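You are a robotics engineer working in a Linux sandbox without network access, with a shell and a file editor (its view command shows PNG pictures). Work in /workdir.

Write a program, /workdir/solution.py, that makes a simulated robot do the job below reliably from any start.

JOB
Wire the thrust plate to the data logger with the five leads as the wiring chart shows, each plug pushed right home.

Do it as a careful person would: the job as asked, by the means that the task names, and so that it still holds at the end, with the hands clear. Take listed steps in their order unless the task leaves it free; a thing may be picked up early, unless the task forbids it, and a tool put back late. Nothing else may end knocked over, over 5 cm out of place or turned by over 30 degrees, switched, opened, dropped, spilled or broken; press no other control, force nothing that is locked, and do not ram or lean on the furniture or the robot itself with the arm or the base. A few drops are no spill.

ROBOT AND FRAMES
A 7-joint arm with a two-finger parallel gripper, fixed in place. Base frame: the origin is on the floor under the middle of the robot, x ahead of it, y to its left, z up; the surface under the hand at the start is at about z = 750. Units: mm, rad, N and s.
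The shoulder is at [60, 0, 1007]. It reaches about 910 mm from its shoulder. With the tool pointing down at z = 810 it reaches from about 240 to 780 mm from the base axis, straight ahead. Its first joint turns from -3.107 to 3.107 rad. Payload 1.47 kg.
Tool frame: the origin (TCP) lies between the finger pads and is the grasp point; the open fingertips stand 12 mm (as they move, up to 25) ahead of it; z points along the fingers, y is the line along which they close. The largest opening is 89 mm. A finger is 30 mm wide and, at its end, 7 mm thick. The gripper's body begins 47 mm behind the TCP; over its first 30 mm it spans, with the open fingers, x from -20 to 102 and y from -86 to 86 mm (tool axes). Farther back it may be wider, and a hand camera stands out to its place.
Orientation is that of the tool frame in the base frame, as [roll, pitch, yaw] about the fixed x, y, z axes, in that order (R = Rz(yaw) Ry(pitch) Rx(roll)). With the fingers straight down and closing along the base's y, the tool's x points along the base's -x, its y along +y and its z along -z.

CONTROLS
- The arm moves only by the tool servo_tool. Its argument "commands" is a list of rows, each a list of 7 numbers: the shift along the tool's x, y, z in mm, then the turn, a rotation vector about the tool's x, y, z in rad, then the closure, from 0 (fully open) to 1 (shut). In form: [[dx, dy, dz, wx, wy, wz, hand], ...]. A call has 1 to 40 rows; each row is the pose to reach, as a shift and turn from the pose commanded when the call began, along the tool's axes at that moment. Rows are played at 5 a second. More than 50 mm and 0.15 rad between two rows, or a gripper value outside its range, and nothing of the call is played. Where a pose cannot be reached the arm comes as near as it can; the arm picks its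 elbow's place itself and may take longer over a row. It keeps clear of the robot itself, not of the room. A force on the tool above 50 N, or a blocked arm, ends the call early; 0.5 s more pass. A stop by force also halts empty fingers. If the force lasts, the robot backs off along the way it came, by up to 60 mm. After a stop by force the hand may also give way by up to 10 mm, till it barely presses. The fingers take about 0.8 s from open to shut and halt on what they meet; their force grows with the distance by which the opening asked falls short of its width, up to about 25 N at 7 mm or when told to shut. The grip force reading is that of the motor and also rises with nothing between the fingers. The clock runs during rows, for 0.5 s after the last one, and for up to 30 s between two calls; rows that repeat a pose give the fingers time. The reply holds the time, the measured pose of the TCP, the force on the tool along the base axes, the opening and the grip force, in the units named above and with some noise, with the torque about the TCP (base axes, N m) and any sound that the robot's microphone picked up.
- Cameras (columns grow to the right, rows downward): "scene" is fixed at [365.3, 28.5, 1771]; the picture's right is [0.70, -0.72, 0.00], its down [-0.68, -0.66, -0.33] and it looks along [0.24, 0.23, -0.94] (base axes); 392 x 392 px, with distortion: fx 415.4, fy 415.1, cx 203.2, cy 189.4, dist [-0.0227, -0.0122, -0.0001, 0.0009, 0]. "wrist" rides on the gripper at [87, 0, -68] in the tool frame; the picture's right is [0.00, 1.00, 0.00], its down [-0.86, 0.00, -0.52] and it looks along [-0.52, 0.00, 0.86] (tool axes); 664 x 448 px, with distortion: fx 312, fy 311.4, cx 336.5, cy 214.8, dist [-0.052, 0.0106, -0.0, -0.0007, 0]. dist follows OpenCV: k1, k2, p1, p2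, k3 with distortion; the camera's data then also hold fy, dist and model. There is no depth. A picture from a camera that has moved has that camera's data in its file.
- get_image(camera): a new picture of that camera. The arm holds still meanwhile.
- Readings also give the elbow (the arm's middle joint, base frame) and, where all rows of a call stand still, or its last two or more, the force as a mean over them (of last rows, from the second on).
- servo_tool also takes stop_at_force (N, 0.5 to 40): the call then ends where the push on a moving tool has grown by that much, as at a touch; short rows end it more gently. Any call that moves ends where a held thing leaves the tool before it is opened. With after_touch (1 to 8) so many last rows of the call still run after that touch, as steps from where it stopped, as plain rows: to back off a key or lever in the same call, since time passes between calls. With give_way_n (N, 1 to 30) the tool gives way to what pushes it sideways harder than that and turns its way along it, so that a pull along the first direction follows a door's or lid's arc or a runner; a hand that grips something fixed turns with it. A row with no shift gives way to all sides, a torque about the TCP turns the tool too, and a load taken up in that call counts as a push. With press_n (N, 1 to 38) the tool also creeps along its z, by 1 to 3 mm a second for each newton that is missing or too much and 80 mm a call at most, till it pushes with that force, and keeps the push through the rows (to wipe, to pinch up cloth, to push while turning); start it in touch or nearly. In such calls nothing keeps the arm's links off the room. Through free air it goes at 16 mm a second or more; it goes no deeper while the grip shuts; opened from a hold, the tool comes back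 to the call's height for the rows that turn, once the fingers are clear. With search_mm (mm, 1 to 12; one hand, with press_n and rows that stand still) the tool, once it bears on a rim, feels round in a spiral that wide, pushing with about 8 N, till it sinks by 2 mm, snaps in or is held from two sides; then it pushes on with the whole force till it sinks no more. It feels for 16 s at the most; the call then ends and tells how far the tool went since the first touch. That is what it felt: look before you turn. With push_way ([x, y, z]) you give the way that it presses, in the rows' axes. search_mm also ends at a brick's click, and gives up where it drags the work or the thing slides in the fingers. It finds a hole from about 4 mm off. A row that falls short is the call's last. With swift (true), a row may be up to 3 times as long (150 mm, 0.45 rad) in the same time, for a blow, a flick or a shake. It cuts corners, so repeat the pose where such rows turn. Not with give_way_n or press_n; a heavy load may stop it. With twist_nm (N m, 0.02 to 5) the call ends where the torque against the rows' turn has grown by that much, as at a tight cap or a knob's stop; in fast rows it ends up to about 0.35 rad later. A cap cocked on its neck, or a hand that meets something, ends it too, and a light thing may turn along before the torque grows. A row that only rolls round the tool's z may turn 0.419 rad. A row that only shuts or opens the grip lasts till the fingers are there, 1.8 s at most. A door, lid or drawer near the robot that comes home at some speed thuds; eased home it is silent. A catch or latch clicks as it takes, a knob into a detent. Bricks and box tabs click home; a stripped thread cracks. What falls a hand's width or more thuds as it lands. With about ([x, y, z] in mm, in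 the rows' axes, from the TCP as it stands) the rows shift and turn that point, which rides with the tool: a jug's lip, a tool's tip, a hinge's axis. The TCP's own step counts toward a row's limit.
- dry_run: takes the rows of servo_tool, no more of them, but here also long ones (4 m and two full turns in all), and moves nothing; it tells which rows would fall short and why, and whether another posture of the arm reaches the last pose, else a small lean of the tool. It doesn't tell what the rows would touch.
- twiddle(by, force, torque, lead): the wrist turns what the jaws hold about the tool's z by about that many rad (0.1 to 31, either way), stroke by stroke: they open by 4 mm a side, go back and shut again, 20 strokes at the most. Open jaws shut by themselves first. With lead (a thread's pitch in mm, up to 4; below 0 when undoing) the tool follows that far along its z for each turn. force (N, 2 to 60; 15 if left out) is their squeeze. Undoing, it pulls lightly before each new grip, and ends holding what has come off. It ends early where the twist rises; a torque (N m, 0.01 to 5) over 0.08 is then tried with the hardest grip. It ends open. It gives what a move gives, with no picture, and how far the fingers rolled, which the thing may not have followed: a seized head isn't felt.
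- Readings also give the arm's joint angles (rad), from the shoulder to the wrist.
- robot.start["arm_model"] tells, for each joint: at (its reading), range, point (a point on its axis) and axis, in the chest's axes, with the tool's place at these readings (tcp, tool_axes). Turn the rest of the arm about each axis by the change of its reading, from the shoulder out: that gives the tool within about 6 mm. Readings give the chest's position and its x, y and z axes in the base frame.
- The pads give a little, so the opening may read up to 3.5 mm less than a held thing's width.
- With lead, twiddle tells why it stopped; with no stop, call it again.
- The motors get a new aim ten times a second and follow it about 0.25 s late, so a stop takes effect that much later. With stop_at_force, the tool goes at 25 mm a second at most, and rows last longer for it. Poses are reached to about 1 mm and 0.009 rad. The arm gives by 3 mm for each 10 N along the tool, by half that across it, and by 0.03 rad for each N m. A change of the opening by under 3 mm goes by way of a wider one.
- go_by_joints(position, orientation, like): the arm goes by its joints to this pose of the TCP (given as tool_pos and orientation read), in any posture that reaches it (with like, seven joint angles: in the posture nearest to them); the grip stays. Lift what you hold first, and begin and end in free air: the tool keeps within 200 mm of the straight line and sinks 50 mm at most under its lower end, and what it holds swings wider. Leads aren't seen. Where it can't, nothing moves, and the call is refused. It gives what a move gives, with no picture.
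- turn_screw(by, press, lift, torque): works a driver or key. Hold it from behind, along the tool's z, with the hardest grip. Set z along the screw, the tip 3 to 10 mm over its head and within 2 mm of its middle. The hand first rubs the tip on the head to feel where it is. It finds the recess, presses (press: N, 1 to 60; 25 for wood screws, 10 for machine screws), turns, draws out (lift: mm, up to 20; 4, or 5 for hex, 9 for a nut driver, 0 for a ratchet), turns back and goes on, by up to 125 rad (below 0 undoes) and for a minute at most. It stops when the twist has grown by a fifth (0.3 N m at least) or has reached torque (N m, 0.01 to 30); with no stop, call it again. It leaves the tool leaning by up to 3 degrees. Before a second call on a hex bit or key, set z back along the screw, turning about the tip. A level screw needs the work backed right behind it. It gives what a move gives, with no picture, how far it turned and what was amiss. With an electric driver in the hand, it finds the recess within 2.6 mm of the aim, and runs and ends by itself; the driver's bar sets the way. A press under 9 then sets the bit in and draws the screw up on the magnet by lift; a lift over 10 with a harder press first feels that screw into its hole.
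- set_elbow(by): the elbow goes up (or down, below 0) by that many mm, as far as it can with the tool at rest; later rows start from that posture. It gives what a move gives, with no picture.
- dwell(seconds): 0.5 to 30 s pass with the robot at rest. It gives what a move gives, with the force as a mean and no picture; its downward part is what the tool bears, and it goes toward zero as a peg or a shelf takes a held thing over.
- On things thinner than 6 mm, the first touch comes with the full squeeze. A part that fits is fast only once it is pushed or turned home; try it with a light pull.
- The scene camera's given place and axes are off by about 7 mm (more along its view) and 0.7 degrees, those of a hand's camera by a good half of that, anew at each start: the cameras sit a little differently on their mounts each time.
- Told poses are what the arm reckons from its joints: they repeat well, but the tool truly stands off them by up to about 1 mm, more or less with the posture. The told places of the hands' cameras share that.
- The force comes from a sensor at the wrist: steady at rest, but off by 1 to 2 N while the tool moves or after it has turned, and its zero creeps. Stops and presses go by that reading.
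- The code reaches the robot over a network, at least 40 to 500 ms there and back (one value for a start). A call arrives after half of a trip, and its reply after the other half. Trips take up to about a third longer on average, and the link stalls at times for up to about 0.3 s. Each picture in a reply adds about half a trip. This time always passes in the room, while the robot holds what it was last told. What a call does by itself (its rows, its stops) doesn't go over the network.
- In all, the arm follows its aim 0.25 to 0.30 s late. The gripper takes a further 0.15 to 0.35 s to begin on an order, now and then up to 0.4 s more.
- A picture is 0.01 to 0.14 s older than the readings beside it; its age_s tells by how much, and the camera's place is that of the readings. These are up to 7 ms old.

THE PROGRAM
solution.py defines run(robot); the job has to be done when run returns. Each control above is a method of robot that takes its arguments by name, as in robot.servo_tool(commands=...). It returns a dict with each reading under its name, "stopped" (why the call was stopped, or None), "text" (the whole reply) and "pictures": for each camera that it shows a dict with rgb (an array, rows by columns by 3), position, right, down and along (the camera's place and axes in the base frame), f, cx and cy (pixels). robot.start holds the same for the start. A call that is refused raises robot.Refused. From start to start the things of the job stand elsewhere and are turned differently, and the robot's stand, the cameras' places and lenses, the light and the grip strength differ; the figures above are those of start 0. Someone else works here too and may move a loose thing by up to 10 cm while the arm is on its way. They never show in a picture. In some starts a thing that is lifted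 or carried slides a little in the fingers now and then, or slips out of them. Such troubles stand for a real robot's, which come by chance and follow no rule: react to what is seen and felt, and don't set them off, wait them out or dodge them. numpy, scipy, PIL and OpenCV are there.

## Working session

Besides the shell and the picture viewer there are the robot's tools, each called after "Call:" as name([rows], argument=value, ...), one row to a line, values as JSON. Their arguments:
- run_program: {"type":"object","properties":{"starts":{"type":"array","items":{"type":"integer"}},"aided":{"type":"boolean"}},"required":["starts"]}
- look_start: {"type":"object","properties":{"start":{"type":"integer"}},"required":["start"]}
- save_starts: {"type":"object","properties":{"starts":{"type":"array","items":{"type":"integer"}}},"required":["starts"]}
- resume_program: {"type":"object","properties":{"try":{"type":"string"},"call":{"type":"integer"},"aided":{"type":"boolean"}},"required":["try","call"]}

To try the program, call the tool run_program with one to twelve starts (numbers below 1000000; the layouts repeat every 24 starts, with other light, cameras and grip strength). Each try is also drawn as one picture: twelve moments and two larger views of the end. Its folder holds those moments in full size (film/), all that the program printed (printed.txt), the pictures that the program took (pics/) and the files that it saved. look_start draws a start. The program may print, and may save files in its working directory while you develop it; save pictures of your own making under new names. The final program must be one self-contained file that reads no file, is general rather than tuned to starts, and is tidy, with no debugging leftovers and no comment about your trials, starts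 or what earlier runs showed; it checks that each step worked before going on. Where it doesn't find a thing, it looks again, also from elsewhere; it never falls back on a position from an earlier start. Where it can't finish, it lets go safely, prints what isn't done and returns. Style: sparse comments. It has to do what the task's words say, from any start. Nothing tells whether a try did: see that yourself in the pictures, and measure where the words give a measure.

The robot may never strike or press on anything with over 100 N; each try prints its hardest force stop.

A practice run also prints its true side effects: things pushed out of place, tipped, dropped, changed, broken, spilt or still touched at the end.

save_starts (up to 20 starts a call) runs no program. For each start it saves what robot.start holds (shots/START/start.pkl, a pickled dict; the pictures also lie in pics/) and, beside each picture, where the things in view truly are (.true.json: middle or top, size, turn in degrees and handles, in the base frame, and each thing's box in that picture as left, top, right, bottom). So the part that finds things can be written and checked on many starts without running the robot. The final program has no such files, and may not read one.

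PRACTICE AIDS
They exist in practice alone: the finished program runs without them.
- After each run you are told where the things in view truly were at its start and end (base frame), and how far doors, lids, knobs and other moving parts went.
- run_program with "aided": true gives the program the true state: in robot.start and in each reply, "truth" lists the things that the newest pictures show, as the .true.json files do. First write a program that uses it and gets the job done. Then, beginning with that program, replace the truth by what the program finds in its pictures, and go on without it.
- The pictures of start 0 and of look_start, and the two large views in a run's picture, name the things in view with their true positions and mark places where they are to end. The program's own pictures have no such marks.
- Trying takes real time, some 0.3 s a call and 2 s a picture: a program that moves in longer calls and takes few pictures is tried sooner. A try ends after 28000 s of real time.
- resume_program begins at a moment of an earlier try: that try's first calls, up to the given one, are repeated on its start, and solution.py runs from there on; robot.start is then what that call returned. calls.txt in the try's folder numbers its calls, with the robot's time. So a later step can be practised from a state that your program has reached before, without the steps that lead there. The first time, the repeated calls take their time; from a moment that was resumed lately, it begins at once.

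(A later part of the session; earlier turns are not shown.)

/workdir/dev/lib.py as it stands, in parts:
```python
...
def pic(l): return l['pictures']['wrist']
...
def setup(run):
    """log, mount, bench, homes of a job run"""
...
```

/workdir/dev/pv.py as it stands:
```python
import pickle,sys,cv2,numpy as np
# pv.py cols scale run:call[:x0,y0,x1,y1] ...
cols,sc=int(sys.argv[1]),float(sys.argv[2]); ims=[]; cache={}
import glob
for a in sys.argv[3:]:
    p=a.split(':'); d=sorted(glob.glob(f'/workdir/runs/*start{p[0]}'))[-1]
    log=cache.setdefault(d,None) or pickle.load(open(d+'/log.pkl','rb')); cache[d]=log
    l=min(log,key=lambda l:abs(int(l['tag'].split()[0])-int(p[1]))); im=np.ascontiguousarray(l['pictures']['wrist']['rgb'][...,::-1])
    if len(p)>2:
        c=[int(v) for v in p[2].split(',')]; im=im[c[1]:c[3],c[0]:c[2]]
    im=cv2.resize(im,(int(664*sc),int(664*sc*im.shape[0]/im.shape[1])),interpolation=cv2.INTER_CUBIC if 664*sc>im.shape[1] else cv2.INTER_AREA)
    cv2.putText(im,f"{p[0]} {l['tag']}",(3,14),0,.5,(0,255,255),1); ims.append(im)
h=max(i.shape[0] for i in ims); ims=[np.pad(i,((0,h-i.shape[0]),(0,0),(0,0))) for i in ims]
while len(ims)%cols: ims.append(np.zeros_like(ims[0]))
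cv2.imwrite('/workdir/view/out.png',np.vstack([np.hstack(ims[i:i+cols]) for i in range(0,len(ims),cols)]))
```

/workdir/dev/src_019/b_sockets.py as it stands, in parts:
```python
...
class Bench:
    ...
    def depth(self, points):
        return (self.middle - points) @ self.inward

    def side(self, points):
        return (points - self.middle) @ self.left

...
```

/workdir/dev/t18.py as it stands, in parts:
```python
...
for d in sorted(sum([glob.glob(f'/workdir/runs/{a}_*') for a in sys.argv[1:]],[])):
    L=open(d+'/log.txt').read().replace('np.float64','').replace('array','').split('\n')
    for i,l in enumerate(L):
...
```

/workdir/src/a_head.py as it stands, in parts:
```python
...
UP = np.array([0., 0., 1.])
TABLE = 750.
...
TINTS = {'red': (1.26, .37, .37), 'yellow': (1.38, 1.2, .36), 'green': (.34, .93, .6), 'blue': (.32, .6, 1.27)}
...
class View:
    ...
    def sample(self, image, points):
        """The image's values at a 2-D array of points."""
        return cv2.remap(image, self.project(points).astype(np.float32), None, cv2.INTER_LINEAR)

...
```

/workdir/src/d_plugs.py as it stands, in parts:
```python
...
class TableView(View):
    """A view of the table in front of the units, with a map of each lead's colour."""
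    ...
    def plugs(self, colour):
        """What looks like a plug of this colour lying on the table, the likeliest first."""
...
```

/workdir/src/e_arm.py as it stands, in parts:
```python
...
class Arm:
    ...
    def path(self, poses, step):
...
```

View /workdir/view/out.png

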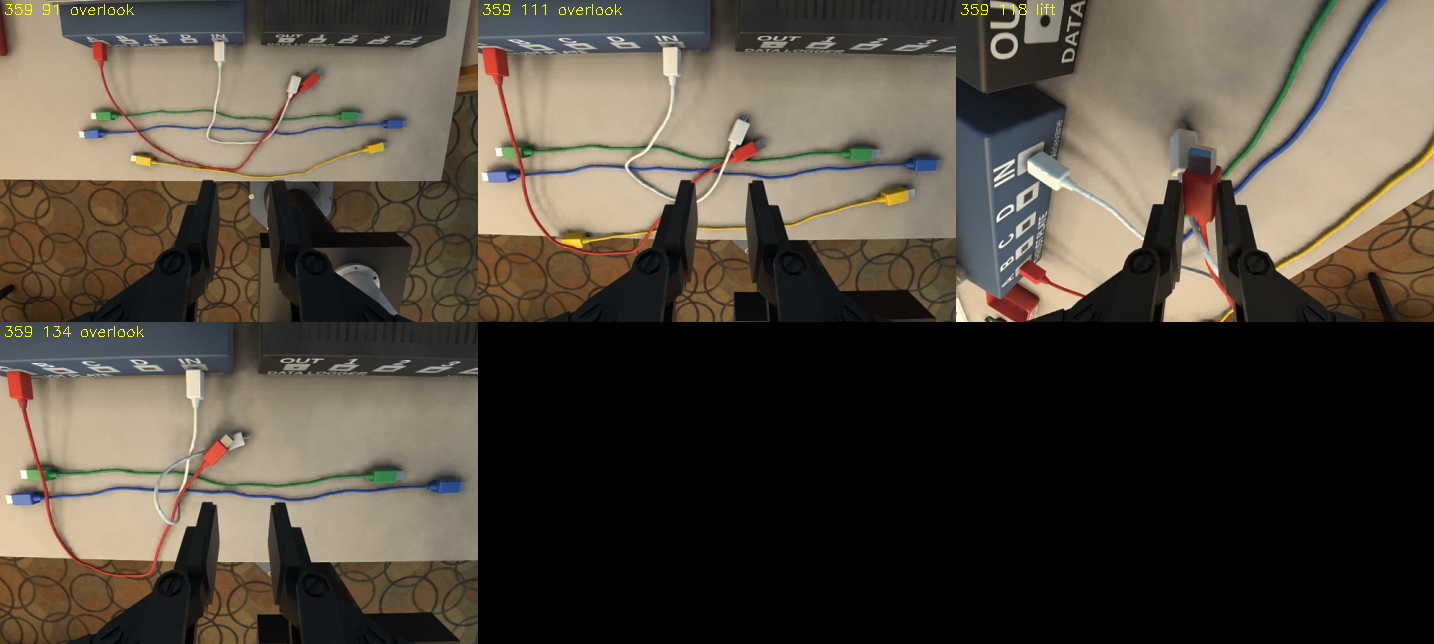

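```bash
cd /workdir; cat dev/lib.py; cat dev/t19.py; cat dev/wrap.py; python3 dev/sum.py 026 | grep -A3 359 | cut -c1-900; ls dev; ls shots | wc -l
```

```text
import pickle,glob,os,sys,numpy as np,cv2
G={'say':lambda *a:None}
exec(compile(''.join(open(f).read() for f in sorted(glob.glob('/workdir/src/*.py'))),'src','exec'),G)
globals().update({k:v for k,v in G.items() if not k.startswith('__')})
np.set_printoptions(precision=1,suppress=True,linewidth=200)
def load(run): return pickle.load(open(f'/workdir/runs/{run}/log.pkl','rb'))
def runname(s): return ('004' if s<12 else '010')+f'_start{s}'
def pic(l): return l['pictures']['wrist']
def true_plugs(log):
    T={}
    for l in log:
        for t in l['truth']:
            if t['name'].endswith('plug'): T[t['name'].split()[0],round(t['centre'][1]/20)]=t
    out=[]
    for (c,_),t in T.items():
        if not any(c==o[0] and np.linalg.norm(o[1]-t['centre'])<5 for o in out): out.append((c,np.array(t['centre']),wrap(np.radians(t['yaw'])-np.pi/2)))
    return out
def calib(s):
    return pickle.load(open('/workdir/dev/calib.pkl','rb'))[s]
def mkunits(u): return {s:Unit(*v) for s,v in u.items()}
def setup(run):
    """log, mount, bench, homes of a job run"""
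    log=load(run); f=f'/workdir/runs/{run}/cal.pkl'
    if not os.path.exists(f):
        P=[pic(l) for l in log if 'survey' in l['tag']]; P=[next(p for p in P if len(find_units(View(p)))==2)]+P[-3:]
        m,U,ok=calibrate(P,find_units(View(P[0]))); pickle.dump((m,{k:(u.origin,u.yaw,u.side) for k,u in U.items()}),open(f,'wb'))
    m,U=pickle.load(open(f,'rb')); U=mkunits(U); W={'red': {1: 4, -1: 2}, 'yellow': {1: 3, -1: 1}, 'blue': {1: 2, -1: 4}, 'green': {1: 1, -1: 3}, 'white': {1: 0, -1: 0}}
    return log,m,Bench(U),{(c,s):Plug(c,U[s].socket(W[c][s])-U[s].inward*14.5,U[s].yaw) for c in W for s in U}
# first overview of every layout, and what the planner makes of it
from lib import *
import re,types
runs={}
for d in sorted(glob.glob('/workdir/runs/01[1-9]_start*')):
    n=os.path.basename(d); s=int(n.split('start')[1])
    if n[:3] in('011','012','013','014','017','019') and os.path.exists(d+'/log.pkl') and 'survey' in open(d+'/log.txt').read(3000): runs[s%24]=n
def fake_job(run,call=None):
    log,m,b,H=setup(run)
    job=Job.__new__(Job); arm=Arm.__new__(Arm); arm.shoulder=np.array([60.,0,1007]); job.arm=arm
    job.bench,job.mount,job.homes=b,m,H
    job.wiring={'red': {1: 4, -1: 2}, 'yellow': {1: 3, -1: 1}, 'blue': {1: 2, -1: 4}, 'green': {1: 1, -1: 3}, 'white': {1: 0, -1: 0}}
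    job.spans=Counter(); job.tried=set(); job.fast=set(); job.gaps={}; job.loose=[]
    job.attempts,job.misses,job.tows=Counter(),Counter(),Counter(); job.missed_pinches=[]
    ov=[l for l in log if 'overlook' in l['tag']]
    if call: 
        ov=[l for l in ov if int(l['tag'].split()[0])>=call]; job.tried=set(H)
    it=iter(ov); job.overlook=lambda *a:TableView(pic(next(it)),m,b)
    job.take_stock(); job.fast=set(job.gaps)
    return job
def draw(job,lo=-30,hi=250):
    b=job.bench; v=job.overview; st=1.6
    s,d=np.meshgrid(np.arange(400,-340,-st),np.arange(lo,hi,st))
    P=b.middle*[1,1,0]+UP*(TABLE+5)-d[...,None]*b.inward+s[...,None]*b.left
    im=np.ascontiguousarray(v.sample(v.rgb,P)[...,::-1])
    px=lambda p:(int((400-b.side(p))/st),int((b.depth(p)-lo)/st))
    return im,px
if __name__=='__main__':
    def one(L):
        job=fake_job(runs[int(L)]) if ':' not in L else fake_job(glob.glob('/workdir/runs/*start'+L.split(':')[0])[-1].split('/')[-1],int(L.split(':')[1]))
        job.spans.update({'white':330,'red':540,'blue':540,'green':430,'yellow':430}) if ':' in L else 0
        for i in job.loose: job.assess(i)
        opts=sorted([(*job.option(i),i) for i in job.loose],key=lambda o:o[0])
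        im,px=draw(job)
        cv2.putText(im,str(L),(3,14),0,.5,(0,255,255),1)
        for k,(c,a,i) in enumerate(opts):
            t='U' if i.grasp and i.grasp.upright else 'L' if i.grasp else 'P' if i.pinch else 'X'
            t+='p'*pinned(i.view,i.plug)
            if t!='U' or k<2: cv2.putText(im,f'{t}{k}',tuple(np.add(px(i.plug.at),[-8,-7])),0,.4,(255,0,255),1)
            if i.pinch:
                cv2.circle(im,px(i.pinch.at),4,(255,0,255),1)
                g=plan_pull(job.arm,job.overview,job.bench,i.plug,i.pinch,i.neighbours,job.anchors(i.key[0]))
                cv2.line(im,px(i.pinch.at),px(g.at),(255,255,0),1)
        print(L,[(i.key[0][0]+'+-'[i.key[1]<0],a.__name__[:4],round(c,1),int(job.bench.distance(i.plug.at))) for c,a,i in opts[:4]])
        return im
    import multiprocessing as mp
    cv2.setNumThreads(1)
    with mp.Pool(os.cpu_count()) as pool: ims=pool.map(one,sys.argv[1:])
    while len(ims)%3: ims.append(ims[0]*0)
    cv2.imwrite('/workdir/view/out.png',np.vstack([np.hstack(ims[i:i+3]) for i in range(0,len(ims),3)]))


# ---- development wrapper
import pickle, time, traceback
np.set_printoptions(precision=1, suppress=True, linewidth=200)
LOG = open('log.txt', 'w')
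def say(*a):
    print(*a, file=LOG, flush=True)
KNOWN = {'stopped', 'text', 'time', 'tool_pos', 'orientation', 'contact_force', 'torque', 'gripper_width', 'gripper_force', 'joint angles', 'elbow', "joints allow a turn about the tool's z of", 'chest position', 'chest axes', 'truth', 'pictures', 'mean force', 'taken'}
class Spy:
    def __init__(s, robot):
        s._r = robot; s.start = robot.start; s.Refused = robot.Refused; s.log = []; s.n = 0; s.last = robot.start; s.truth = robot.start.get('truth')
    def __getattr__(s, name):
        f = getattr(s._r, name)
        def call(**kw):
            import sys
            who = '>'.join([fr.name for fr in traceback.extract_stack()[:-1] if fr.filename == traceback.extract_stack()[-1].filename and fr.name not in ('play', 'call', 'run', '_run', '<listcomp>', 'next_step', 'look', 'picture')][-2:])
            s.n += 1
            try:
                r = f(**kw)
            except s.Refused as e:
                say(s.n, who, name, 'REFUSED', e); raise
            if name == 'get_image':
                r['pose'] = {k: v for k, v in s.last.items() if k != 'pictures'}; r['tag'] = '%d %s' % (s.n, who.split('>')[-1]); s.log.append(r); s.truth = r.get('truth')
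                say(s.n, who, 'PIC', len(s.log) - 1)
            elif name == 'dry_run':
                say(s.n, who, 'DRY', r['text'])
            else:
                s.last = r
                y, ro, p = Rotation.from_matrix(Rotation.from_euler('xyz', r['orientation']).as_matrix() @ FINGERS_DOWN).as_euler('ZXY', degrees=True)
                say(s.n, who, 't', r['time'], np.array(r['tool_pos']), np.array([y, -p, ro]), 'F', np.array(r['contact_force']), 'w', r['gripper_width'], 'q', np.round(r['joint angles'], 1), r['stopped'] or '', {k: v for k, v in r.items() if k not in KNOWN} or '')
            return r
        return call
_run = run
def run(robot):
    spy = Spy(robot)
    try:
        _run(spy)
    except Exception:
        say(traceback.format_exc()); print(traceback.format_exc()[-600:])
    finally:
        say('CPU', time.process_time())
        pickle.dump(spy.log, open('log.pkl', 'wb'))
026_start359 927s w+@13 PUTDOWN | w+@26 TOW | r+@44 PINCH cable w3.1 | w-@54 PINCH | [58 descend>move STOP the force on the tool change] cable w1.2 | w-@64 PINCH | [68 descend>move STOP the force on the tool change] cable w3.1 | r+@75 | r-@91 PINCH cable w3.1 | r-@111 PUTDOWN thud, thud PUTDOWN | r-@134 | [138 descend>move STOP the force on the tool change] push[-8.6 11.3  2.9]NO PUTDOWN | w-@162 w15.2 push[-3.2  0.7  0.2]NO | [176 insert>wedged STOP the force on the tool change] push[-2.5  0.8  0.5]NO w15.2 push[4.  0.2 0.4]snap push[2.9 1.  1.8]NO UNPLUG pop UNPLUG | r-@229 push[-5.9  0.5  4.6]NO | [243 insert>wedged STOP the force on the tool change] push[-5.4  0.7  4.8]NO | g+@258 | r-@282 PUTDOWN | b+@303 | r-@327 push[-4.1 -0.2  3. ]NO | [340 insert>wedged STOP the force on the tool change] push[-3.6 -0.1  2.4]NO | g-@371 | b-@395
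026_start362 458s w-@13 PUTDOWN | w-@26 | w+@41 PINCH cable w3.3 | w+@51 | b+@66 | r+@82 PUTDOWN | r-@96 | r+@111 | g+@127 | g-@143 | b-@158 | y-@173 | y+@189
026_start363 426s w-@13 PINCH cable w3.1 | w-@23 | w+@38 | r-@53 | [57 descend>move STOP the force on the tool change] | r+@68 PUTDOWN | r+@82 | b-@98 | b+@114 | y+@130 | y-@146 | g+@161 | g-@177
026_start364 579s r+@13 nograsp | w-@17 PUTDOWN | w-@30 | r-@45 TOW | r+@65 PINCH cable w3.5 | w+@76 | b-@91 PUTDOWN | b-@104 | g-@119 | r+@139 | g+@155 | [163 insert>move STOP the force on the tool change] PUTDOWN | g+@169 | [177 insert>move STOP the force on the tool change] PUTDOWN | g+@184 | b+@200 | y-@216 | y+@231
base.py
build.sh
calib.pkl
cam.py
e1.py
e2.py
e3.py
e4.py
e5.py
exp_base.py
hand.py
ids.py
lg.py
lib.py
m.py
mont.py
pv.py
seed.py
show.sh
src_014
src_019
stats.py
stats2.py
sum.py
t1.py
t10.py
t11.py
t12.py
t13.py
t14.py
t15.py
t16.py
t17.py
t18.py
t19.py
t2.py
t20.py
t21.py
t3.py
t4.py
t5.py
t6.py
t7.py
t8.py
t9.py
wrap.py
x_force.py
x_relax.py
x_roll.py
x_seed.py
x_shed.py
44
```

```bash
cd /workdir; grep -n "PIC" runs/026_start359/log.txt | head -24 | cut -c1-60; cat src/b_sockets.py | sed -n 1,124p
```

```text
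2:2 survey PIC 0
4:4 survey PIC 1
6:6 survey PIC 2
8:8 survey PIC 3
10:10 survey PIC 4
13:13 take_stock>overlook PIC 5
16:15 connect>look_at PIC 6
22:20 connect>lift PIC 7
28:26 take_stock>overlook PIC 8
32:28 connect>look_at PIC 9
38:33 connect>lift PIC 10
42:37 connect>insert PIC 11
50:44 take_stock>overlook PIC 12
54:46 drag>look_at PIC 13
64:54 take_stock>overlook PIC 14
68:56 drag>look_at PIC 15
78:64 take_stock>overlook PIC 16
82:66 drag>look_at PIC 17
93:75 take_stock>overlook PIC 18
97:77 connect>look_at PIC 19
103:82 connect>lift PIC 20
105:84 connect>insert PIC 21
113:91 take_stock>overlook PIC 22
117:93 drag>look_at PIC 23


# Sockets

def bezel_pattern(round_hole, step):
    u, v = grid(17, 14, step)
    outer = np.maximum(np.abs(u) - 13, np.abs(v) - 12)
    hole = np.hypot(u, v) - 3.1 if round_hole else np.maximum(np.abs(u) - 6.6, np.abs(v) - 4.8)
    return soft_inside(np.maximum(outer, -hole), 2.5)


def match_socket(view, centre, yaw, round_hole, reach, step):
    return view.match(view.grey, bezel_pattern(round_hole, step), centre, heading(yaw + np.pi / 2), UP, reach, step)


class Unit:
    """A box with five sockets in a row; number 0 is the round one, side tells where the others lie."""

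    def __init__(self, origin, yaw, side):
        self.origin, self.yaw, self.side = np.array(origin, float), yaw, side
        self.inward, self.left = heading(yaw), heading(yaw + np.pi / 2)

    def socket(self, number):
        return self.origin + self.left * self.side * SOCKET_PITCH * number

    def distance(self, points):
        """How far points are from the box, and on the thrust plate from its raised top."""
        middle = self.socket(2)
        local = (np.asarray(points) - [*middle[:2], TABLE]) @ np.array([self.inward, self.left, UP]).T
        blocks = [(0, 143, 69)] + [(36, 150, 96)] * (self.side > 0)
        return np.min([box_distance(local - [front + 100, 0, 0], (100, half, top)) for front, half, top in blocks], 0)


def find_units(view):
    """The units whose socket rows show in the view, by side (+1 thrust plate, -1 data logger)."""
    soft = cv2.GaussianBlur(view.grey, (0, 0), 1.)
    dark = cv2.GaussianBlur(cv2.morphologyEx(soft, cv2.MORPH_BLACKHAT, np.ones((9, 25), np.uint8)), (0, 0), 1.2)
    spots = []
    for pixel in peaks(dark, 7, 18):
        centre = view.at_height(pixel, SOCKET_LEVEL)
        if np.linalg.norm(centre - view.at) < 700:
            score, place = max((match_socket(view, centre, 0., shape, 3, 1.) for shape in (0, 1)), key=lambda m: m[0])
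            place = view.at_height(view.project(place), SOCKET_LEVEL)
            if score > .55 and all(np.linalg.norm(place - s) > 10 for s in spots):
                spots.append(place)
    best = {}
    for a in spots:
        for b in spots:
            gap = b - a
            steps = round(gap[1] / SOCKET_PITCH)
            if not 1 <= steps <= 4 or abs(np.linalg.norm(gap) / steps - SOCKET_PITCH) > 3:
                continue
            yaw = np.arctan2(gap[1], gap[0]) - np.pi / 2
            scores = {(k, shape): match_socket(view, a + gap * k / steps, yaw, shape, 3, 1.)[0]
                      for k in range(steps - 4, 5) for shape in (0, 1)}
            for first in range(steps - 4, 1):
                for side, end in ((1, first), (-1, first + 4)):
                    row = [scores[k, int(k == end)] for k in range(first, first + 5)]
                    other = [scores[k, int(k != end)] for k in range(first, first + 5)]
                    if (np.greater(row, other).all() and min(row) > .55
                            and np.mean(row) > best.get(side, (.7,))[0]):
                        best[side] = np.mean(row), Unit(a + gap * end / steps, yaw, side)
    return {side: unit for side, (_, unit) in best.items()}


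def sight_sockets(view, units, reach):
    seen = []
    for side, unit in units.items():
        for number in range(5):
            centre = unit.socket(number)
            ray = centre - view.at
            if ray @ unit.inward > .33 * np.linalg.norm(ray):
                score, place = match_socket(view, centre, unit.yaw, number == 0, reach, .5)
                if score > .78:
                    seen.append((side, number, view.project(place)))
    return seen


def calibrate(pictures, units):
    """Fit the camera's mount and the units' poses to the sockets in several pictures."""
    sides = sorted(units)

    def unpack(x):
        return x[:6], {s: Unit([*x[7 + 3 * k:9 + 3 * k], x[6]], x[9 + 3 * k], s) for k, s in enumerate(sides)}

    def misses(x, sightings):
        mount, units = unpack(x)
        out = [mount[:3] / 12, mount[3:] / .02, [(x[6] - SOCKET_LEVEL) * .7]]
        for picture, seen in zip(pictures, sightings):
            if seen:
                pixels = View(picture, mount).project([units[s].socket(n) for s, n, _ in seen])
                out.append((pixels - [p for _, _, p in seen]).ravel())
        return np.concatenate(out)

    x = np.r_[np.zeros(6), SOCKET_LEVEL, np.ravel([[*units[s].origin[:2], units[s].yaw] for s in sides])]
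    for reach in (16, 8, 3):
        sightings = [sight_sockets(View(p, x[:6]), units, reach) for p in pictures]
        fit = least_squares(misses, x, loss='soft_l1', x_scale='jac', args=(sightings,))
        x = fit.x
        mount, units = unpack(x)
    sound = sum(len(seen) >= 3 for seen in sightings) >= 4 and np.sqrt(np.mean(fit.fun[7:] ** 2)) < .6
    return mount, units, sound


class Bench:
    """The two units; depth counts from their faces towards the robot, side to the left of the gap between them."""

    def __init__(self, units):
        self.units = units
        self.middle = (units[1].origin + units[-1].origin) / 2
        self.yaw = (units[1].yaw + units[-1].yaw) / 2
        self.inward, self.left = heading(self.yaw), heading(self.yaw + np.pi / 2)

    def depth(self, points):
        return (self.middle - points) @ self.inward

    def side(self, points):
        return (points - self.middle) @ self.left

    def point(self, depth, side, z):
        return np.r_[(self.middle - depth * self.inward + side * self.left)[:2], z]

    def distance(self, points):
        return np.minimum(*(unit.distance(points) for unit in self.units.values()))
```

```bash
cd /workdir/dev; nproc; cat > t22.py <<'E'
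# table edge depth and how near the leads come to it
from lib import *
import multiprocessing as mp
cv2.setNumThreads(1)
def one(run):
    try: log,m,b,H=setup(run)
    except Exception as e: return run,None
    ov=[l for l in log if 'overlook' in l['tag']]
    out=[];edge=None
    s,d=np.meshgrid(np.arange(340,-340,-2.),np.arange(100,300,2.))
    P=b.middle*[1,1,0]+UP*(TABLE+2)-d[...,None]*b.inward+s[...,None]*b.left
    for l in ov:
        p=pic(l)
        if p['position'][2]<1170: continue
        v=TableView(p,m,b)
        if edge is None:
            pl=v.sample(v.plain,P-2*UP)[:,20:150].mean(1); edge=d[np.nonzero(pl>.6)[0].max(),0]
        r={}
        for c in TINTS:
            mk=(v.sample(v.maps[c],P)>.45)&(d<edge+2)
            rows=np.nonzero(mk.sum(1)>=2)[0]
            r[c[0]]=int(d[rows.max(),0]) if len(rows) else 0
        out.append((int(l['tag'].split()[0]),r))
    return run,(edge,out,b.middle)
runs=[os.path.basename(d) for d in sorted(glob.glob('/workdir/runs/02[236]_start*'))]
with mp.Pool(os.cpu_count()) as pool:
    for run,r in pool.imap(one,runs):
        if r: 
            e,o,mid=r
            print(run,'L',int(run.split('start')[1])%24,'edge',e,'x',round(mid[0]-e),'first',o[0][1],'max',{c:max(x[1][c] for x in o) for c in 'rygb'})
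E
time python3 t22.py
```

```text
2
022_start312 L 0 edge 258.0 x 374 first {'r': 0, 'y': 230, 'g': 168, 'b': 174} max {'r': 206, 'y': 230, 'g': 168, 'b': 194}
022_start313 L 1 edge 260.0 x 323 first {'r': 0, 'y': 200, 'g': 138, 'b': 244} max {'r': 158, 'y': 200, 'g': 172, 'b': 244}
022_start314 L 2 edge 260.0 x 372 first {'r': 0, 'y': 248, 'g': 134, 'b': 170} max {'r': 154, 'y': 258, 'g': 194, 'b': 246}
022_start316 L 4 edge 258.0 x 323 first {'r': 112, 'y': 242, 'g': 132, 'b': 136} max {'r': 232, 'y': 242, 'g': 200, 'b': 182}
022_start317 L 5 edge 258.0 x 275 first {'r': 0, 'y': 248, 'g': 126, 'b': 230} max {'r': 160, 'y': 248, 'g': 160, 'b': 230}
022_start318 L 6 edge 258.0 x 374 first {'r': 0, 'y': 228, 'g': 130, 'b': 182} max {'r': 162, 'y': 228, 'g': 136, 'b': 198}
022_start319 L 7 edge 258.0 x 375 first {'r': 0, 'y': 206, 'g': 122, 'b': 166} max {'r': 164, 'y': 216, 'g': 146, 'b': 192}
022_start321 L 9 edge 260.0 x 320 first {'r': 0, 'y': 204, 'g': 132, 'b': 194} max {'r': 216, 'y': 206, 'g': 150, 'b': 196}
022_start322 L 10 edge 260.0 x 322 first {'r': 0, 'y': 202, 'g': 128, 'b': 178} max {'r': 164, 'y': 202, 'g': 154, 'b': 178}
022_start323 L 11 edge 258.0 x 374 first {'r': 136, 'y': 226, 'g': 150, 'b': 190} max {'r': 160, 'y': 226, 'g': 194, 'b': 200}
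022_start324 L 12 edge 258.0 x 324 first {'r': 0, 'y': 244, 'g': 120, 'b': 154} max {'r': 178, 'y': 246, 'g': 148, 'b': 222}
022_start325 L 13 edge 260.0 x 321 first {'r': 0, 'y': 218, 'g': 134, 'b': 164} max {'r': 150, 'y': 218, 'g': 170, 'b': 166}
023_start326 L 14 edge 258.0 x 324 first {'r': 0, 'y': 234, 'g': 132, 'b': 186} max {'r': 226, 'y': 236, 'g': 142, 'b': 186}
023_start327 L 15 edge 258.0 x 274 first {'r': 0, 'y': 230, 'g': 222, 'b': 168} max {'r': 156, 'y': 230, 'g': 222, 'b': 192}
023_start328 L 16 edge 258.0 x 324 first {'r': 0, 'y': 238, 'g': 148, 'b': 142} max {'r': 168, 'y': 238, 'g': 214, 'b': 152}
023_start329 L 17 edge 260.0 x 324 first {'r': 0, 'y': 206, 'g': 116, 'b': 154} max {'r': 164, 'y': 206, 'g': 138, 'b': 154}
023_start330 L 18 edge 260.0 x 322 first {'r': 0, 'y': 218, 'g': 126, 'b': 182} max {'r': 174, 'y': 224, 'g': 140, 'b': 194}
023_start331 L 19 edge 258.0 x 322 first {'r': 0, 'y': 232, 'g': 222, 'b': 156} max {'r': 156, 'y': 244, 'g': 224, 'b': 160}
023_start332 L 20 edge 258.0 x 373 first {'r': 0, 'y': 240, 'g': 132, 'b': 174} max {'r': 158, 'y': 240, 'g': 166, 'b': 176}
023_start333 L 21 edge 260.0 x 322 first {'r': 0, 'y': 220, 'g': 168, 'b': 170} max {'r': 150, 'y': 226, 'g': 184, 'b': 170}
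023_start334 L 22 edge 258.0 x 374 first {'r': 0, 'y': 208, 'g': 136, 'b': 172} max {'r': 164, 'y': 210, 'g': 140, 'b': 198}
023_start335 L 23 edge 258.0 x 323 first {'r': 0, 'y': 224, 'g': 136, 'b': 170} max {'r': 258, 'y': 250, 'g': 184, 'b': 190}
023_start340 L 4 edge 258.0 x 325 first {'r': 112, 'y': 242, 'g': 132, 'b': 136} max {'r': 210, 'y': 242, 'g': 174, 'b': 204}
023_start345 L 9 edge 260.0 x 322 first {'r': 0, 'y': 206, 'g': 132, 'b': 196} max {'r': 178, 'y': 206, 'g': 156, 'b': 196}
026_start350 L 14 edge 258.0 x 324 first {'r': 0, 'y': 234, 'g': 132, 'b': 186} max {'r': 258, 'y': 240, 'g': 210, 'b': 228}
026_start351 L 15 edge 258.0 x 272 first {'r': 0, 'y': 230, 'g': 222, 'b': 168} max {'r': 158, 'y': 258, 'g': 242, 'b': 190}
026_start355 L 19 edge 258.0 x 323 first {'r': 0, 'y': 232, 'g': 224, 'b': 156} max {'r': 164, 'y': 244, 'g': 224, 'b': 180}
026_start358 L 22 edge 260.0 x 372 first {'r': 0, 'y': 208, 'g': 136, 'b': 174} max {'r': 158, 'y': 214, 'g': 138, 'b': 200}
026_start359 L 23 edge 260.0 x 322 first {'r': 0, 'y': 226, 'g': 136, 'b': 172} max {'r': 260, 'y': 260, 'g': 164, 'b': 212}
026_start362 L 2 edge 258.0 x 373 first {'r': 0, 'y': 246, 'g': 132, 'b': 170} max {'r': 154, 'y': 248, 'g': 194, 'b': 234}
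026_start363 L 3 edge 260.0 x 271 first {'r': 0, 'y': 240, 'g': 236, 'b': 158} max {'r': 160, 'y': 240, 'g': 236, 'b': 204}
026_start364 L 4 edge 258.0 x 322 first {'r': 112, 'y': 240, 'g': 132, 'b': 134} max {'r': 236, 'y': 242, 'g': 146, 'b': 148}
026_start365 L 5 edge 260.0 x 273 first {'r': 0, 'y': 248, 'g': 126, 'b': 230} max {'r': 156, 'y': 248, 'g': 142, 'b': 232}
026_start368 L 8 edge 260.0 x 323 first {'r': 0, 'y': 214, 'g': 226, 'b': 164} max {'r': 154, 'y': 230, 'g': 226, 'b': 212}
026_start369 L 9 edge 258.0 x 324 first {'r': 0, 'y': 204, 'g': 130, 'b': 194} max {'r': 172, 'y': 206, 'g': 140, 'b': 196}
026_start379 L 19 edge 258.0 x 325 first {'r': 0, 'y': 232, 'g': 224, 'b': 156} max {'r': 160, 'y': 244, 'g': 224, 'b': 162}
real	1m12.476s
user	2m8.956s
sys	0m10.045s
```

```bash
cd /workdir/dev; cat > t23.py <<'E'
# depth of lying plugs over time
from lib import *
import multiprocessing as mp
cv2.setNumThreads(1)
def one(run):
    log,m,b,H=setup(run)
    out=[]
    for l in log:
        if 'overlook' not in l['tag'] or pic(l)['position'][2]<1170: continue
        v=TableView(pic(l),m,b)
        ds=[(c[0]+'+-'[int(b.side(p.at)<0)],int(b.depth(p.at))) for c in('yellow','green','blue') for p in v.plugs(c)[:2] if b.depth(p.at)>195]
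        s=' '.join(f'{c}{d}' for c,d in sorted(ds))
        out.append((int(l['tag'].split()[0]),dict(ds)))
    keys=sorted({k for _,d in out for k in d})
    return run,{k:(out[0][1].get(k),max(d.get(k,0) for _,d in out)) for k in keys}
runs=[os.path.basename(d) for d in sorted(glob.glob('/workdir/runs/02[236]_start*'))]
with mp.Pool(os.cpu_count()) as pool:
    for run,r in pool.imap(one,runs): print(run[-3:],'L',int(run.split('start')[1])%24,r)
E
time python3 t23.py
```

```text
Still running in the background as job /tmp/bash_jobs.1000/af36c74458ea (pid 8807).
```

```bash
cat /tmp/bash_jobs.1000/af36c74458ea/stdout; cd /workdir; python3 dev/pv.py 3 .72 359:13 359:26 359:44 359:54 359:64 359:75 359:91 359:102 359:104
```

```text
312 L 0 {'y+': (217, 217), 'y-': (202, 203)}
313 L 1 {'b+': (231, 232), 'b-': (217, 218)}
314 L 2 {'y+': (236, 236), 'y-': (231, 233)}
316 L 4 {'y+': (229, 229)}
317 L 5 {'b-': (219, 219), 'y+': (234, 235), 'y-': (234, 235)}
318 L 6 {'y+': (216, 217), 'y-': (198, 198)}
319 L 7 {'y+': (None, 195)}
321 L 9 {}
322 L 10 {}
323 L 11 {'y+': (214, 214), 'y-': (202, 202)}
324 L 12 {'y-': (232, 232)}
325 L 13 {'y+': (205, 205), 'y-': (196, 196)}
326 L 14 {'y+': (223, 223), 'y-': (211, 211)}
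327 L 15 {'g+': (None, 199), 'g-': (215, 215), 'y+': (217, 218), 'y-': (209, 209)}
328 L 16 {'y+': (225, 225), 'y-': (202, 203)}
329 L 17 {}
330 L 18 {'y+': (204, 204), 'y-': (205, 205)}
331 L 19 {'g-': (211, 211), 'y+': (219, 221)}
332 L 20 {'y+': (220, 221), 'y-': (228, 228)}
333 L 21 {'y+': (208, 208)}
334 L 22 {'y-': (196, 197)}
335 L 23 {'y+': (212, 213)}
340 L 4 {'y+': (229, 229)}
345 L 9 {}
350 L 14 {'y+': (222, 223), 'y-': (209, 212)}
351 L 15 {'g-': (216, 217), 'y+': (217, 218), 'y-': (210, 215)}
355 L 19 {'g-': (212, 212), 'y+': (220, 220)}
358 L 22 {'y-': (197, 198)}
359 L 23 {'y+': (213, 260)}
362 L 2 {'y+': (235, 235), 'y-': (231, 232)}
363 L 3 {'g+': (225, 225), 'g-': (207, 207), 'y-': (205, 206)}
364 L 4 {'y+': (228, 228)}
365 L 5 {'b-': (219, 220), 'y+': (235, 236), 'y-': (235, 235)}
368 L 8 {'g+': (211, 213), 'y+': (201, 202), 'y-': (None, 217)}
369 L 9 {}
379 L 19 {'g-': (212, 212), 'y+': (220, 220)}
```

View /workdir/view/out.png

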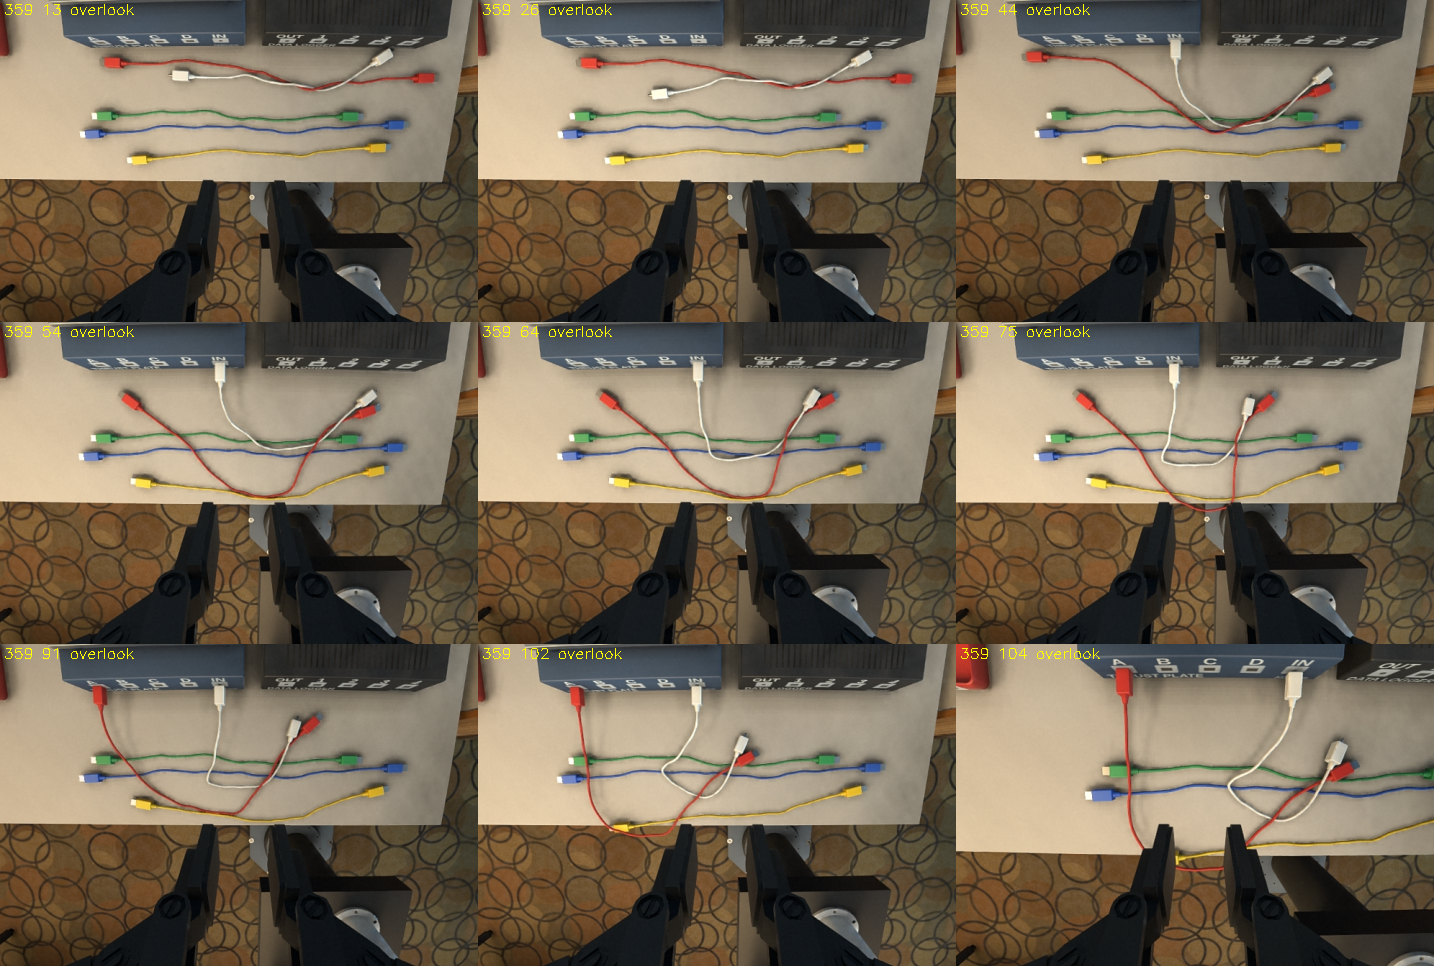

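```bash
cd /workdir; cat runs/026_start359/printed.txt; grep -E "CHOOSE|PUSH|STOCK|NOTE" runs/026_start359/log.txt | sed -E 's/np.float64//g; s/ of \[.*//' | tail -52 | cut -c1-170; python3 dev/pv.py 4 .56 359:136 359:162 359:229 359:231 359:258 359:282 359:303 359:327 359:329 359:334 359:371 359:420
```

```text
Not done: the yellow plug is not home in socket 1.
Not done: the yellow plug is not home in socket B.
NOTE cable w3.1
  STOCK {('white', 1): (0.0)} [('red', 0.94), ('red', 0.93), ('yellow', 0.88), ('yellow', 0.87), ('green', 0.97), ('green', 0.94), ('blue', 0.92), ('blue', 0.91), ('white
  CHOOSE ('white', -1) drag [530.6  27.  757.5] -51.0
NOTE cable w1.2
  STOCK {('white', 1): (0.0)} [('red', 0.96), ('red', 0.94), ('yellow', 0.88), ('yellow', 0.87), ('green', 0.97), ('green', 0.94), ('blue', 0.92), ('blue', 0.91), ('white
  CHOOSE ('white', -1) drag [527.5  90.  757.5] -32.0
NOTE cable w3.1
  STOCK {('white', 1): (0.0)} [('red', 0.96), ('red', 0.94), ('yellow', 0.88), ('yellow', 0.87), ('green', 0.98), ('green', 0.93), ('blue', 0.93), ('blue', 0.91), ('white
  CHOOSE ('red', 1) connect [522.5 468.7 757.5] 50.0
  PUSH ('red', 1) off [0.6 1.  1.9] snap
  STOCK {('red', 1): (-1.7), ('white', 1): (1.7)} [('red', 0.96), ('yellow', 0.88), ('yellow', 0.86), ('green', 0.98), ('green', 0.93), ('blue', 0.93), ('blue', 0.91), ('
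  CHOOSE ('red', -1) drag [517.8 133.1 757.5] -47.0
NOTE cable w3.1
  STOCK {('red', 1): (-1.5), ('white', 1): (1.5)} [('red', 0.94), ('yellow', 0.89), ('yellow', 0.78), ('green', 0.99), ('green', 0.84), ('blue', 0.94), ('blue', 0.94), ('
  CHOOSE ('red', -1) connect [456.4 209.8 757.5] -61.0
  STOCK {('red', 1): (-1.6), ('white', 1): (1.6)} [('red', 0.96), ('green', 0.99), ('green', 0.82), ('blue', 0.94), ('blue', 0.93)]
  CHOOSE ('red', -1) connect [485.9 277.6 757.5] -42.0
  PUSH ('red', -1) off [-8.6 11.3  2.9] None
  STOCK {('red', 1): (-1.9), ('white', 1): (1.9)} [('red', 0.97), ('green', 0.99), ('green', 0.95), ('blue', 0.94), ('blue', 0.94), ('white', 0.94)]
  CHOOSE ('white', -1) connect [451.1 219.3 757.5] -53.0
  PUSH ('white', -1) off [-3.2  0.7  0.2] None
  PUSH ('white', -1) off [-2.5  0.8  0.5] None
  STOCK {('red', 1): (-1.8), ('white', 1): (1.8), ('white', -1): (1.9)} [('red', 0.92), ('green', 0.99), ('green', 0.99), ('blue', 0.94), ('blue', 0.93)]
  PUSH ('white', -1) off [4.  0.2 0.4] snap
  STOCK {('red', 1): (-0.3), ('white', 1): (3.4), ('white', -1): (0.0)} [('red', 0.93), ('green', 0.99), ('green', 0.99), ('blue', 0.94), ('blue', 0.94)]
  PUSH ('white', 1) off [2.9 1.  1.8] None
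  PUSH ('white', 1) off [2.6 0.6 1.5] snap
  STOCK {('red', 1): (0.0), ('white', 1): (-0.2), ('white', -1): (0.2)} [('red', 0.95), ('green', 0.99), ('green', 0.99), ('blue', 0.94), ('blue', 0.94)]
  CHOOSE ('red', -1) connect [557.7 248.3 757.5] 22.0
  PUSH ('red', -1) off [-5.9  0.5  4.6] None
  PUSH ('red', -1) off [-5.4  0.7  4.8] None
  STOCK {('red', 1): (0.0), ('white', 1): (-0.2), ('white', -1): (0.3)} [('red', 0.96), ('green', 0.99), ('green', 0.98), ('blue', 0.94), ('blue', 0.94)]
  CHOOSE ('green', 1) connect [454.9 523.2 757.5] 90.0
  PUSH ('green', 1) off [0.9 0.7 0.9] snap
  STOCK {('white', 1): (-0.3), ('white', -1): (0.6), ('red', 1): (0.3), ('green', 1): (-0.5)} [('red', 0.96), ('green', 0.98), ('blue', 0.94), ('blue', 0.94)]
  CHOOSE ('red', -1) connect [558.   60.1 757.5] -44.0
  STOCK {('white', 1): (-0.1), ('white', -1): (0.8), ('red', 1): (0.1), ('green', 1): (-0.5)} [('red', 0.97), ('green', 0.97), ('blue', 0.94), ('blue', 0.94)]
  CHOOSE ('blue', 1) connect [419.6 556.8 757.5] 94.0
  PUSH ('blue', 1) off [0.2 0.6 0.9] snap
  STOCK {('white', 1): (0.0), ('white', -1): (1.0), ('red', 1): (0.5), ('blue', 1): (-0.5), ('green', 1): (-0.2)} [('red', 0.96), ('green', 0.97), ('blue', 0.93)]
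  CHOOSE ('red', -1) connect [523.9  51.9 757.5] -48.0
  PUSH ('red', -1) off [-4.1 -0.2  3. ] None
  PUSH ('red', -1) off [-3.6 -0.1  2.4] None
  STOCK {('white', 1): (0.0), ('white', -1): (0.4), ('red', 1): (0.3), ('red', -1): (5.8), ('blue', 1): (-0.6), ('green', 1): (-0.4)} [('green', 0.97), ('blue', 0.92)]
  PUSH ('red', -1) off [ 2.7 -0.2 -1.6] snap
  STOCK {('white', 1): (0.1), ('white', -1): (0.6), ('red', 1): (0.5), ('red', -1): (-0.1), ('blue', 1): (-0.7), ('green', 1): (-0.3)} [('green', 0.97), ('blue', 0.92)]
  CHOOSE ('green', -1) connect [464.5  -3.8 757.5] -85.0
  PUSH ('green', -1) off [ 1.5 -0.6  0.2] snap
  STOCK {('white', 1): (0.0), ('white', -1): (0.7), ('red', 1): (0.1), ('red', -1): (0.0), ('blue', 1): (-0.7), ('green', -1): (-0.6), ('green', 1): (-0.6)} [('blue', 0.9
  CHOOSE ('blue', -1) connect [447.2 -62.8 757.5] -76.0
  PUSH ('blue', -1) off [ 1.7 -0.2  0.6] snap
  STOCK {('white', 1): (0.1), ('white', -1): (0.9), ('red', 1): (0.7), ('red', -1): (0.2), ('blue', 1): (-0.3), ('green', -1): (-0.1), ('green', 1): (-0.2), ('blue', -1):
```

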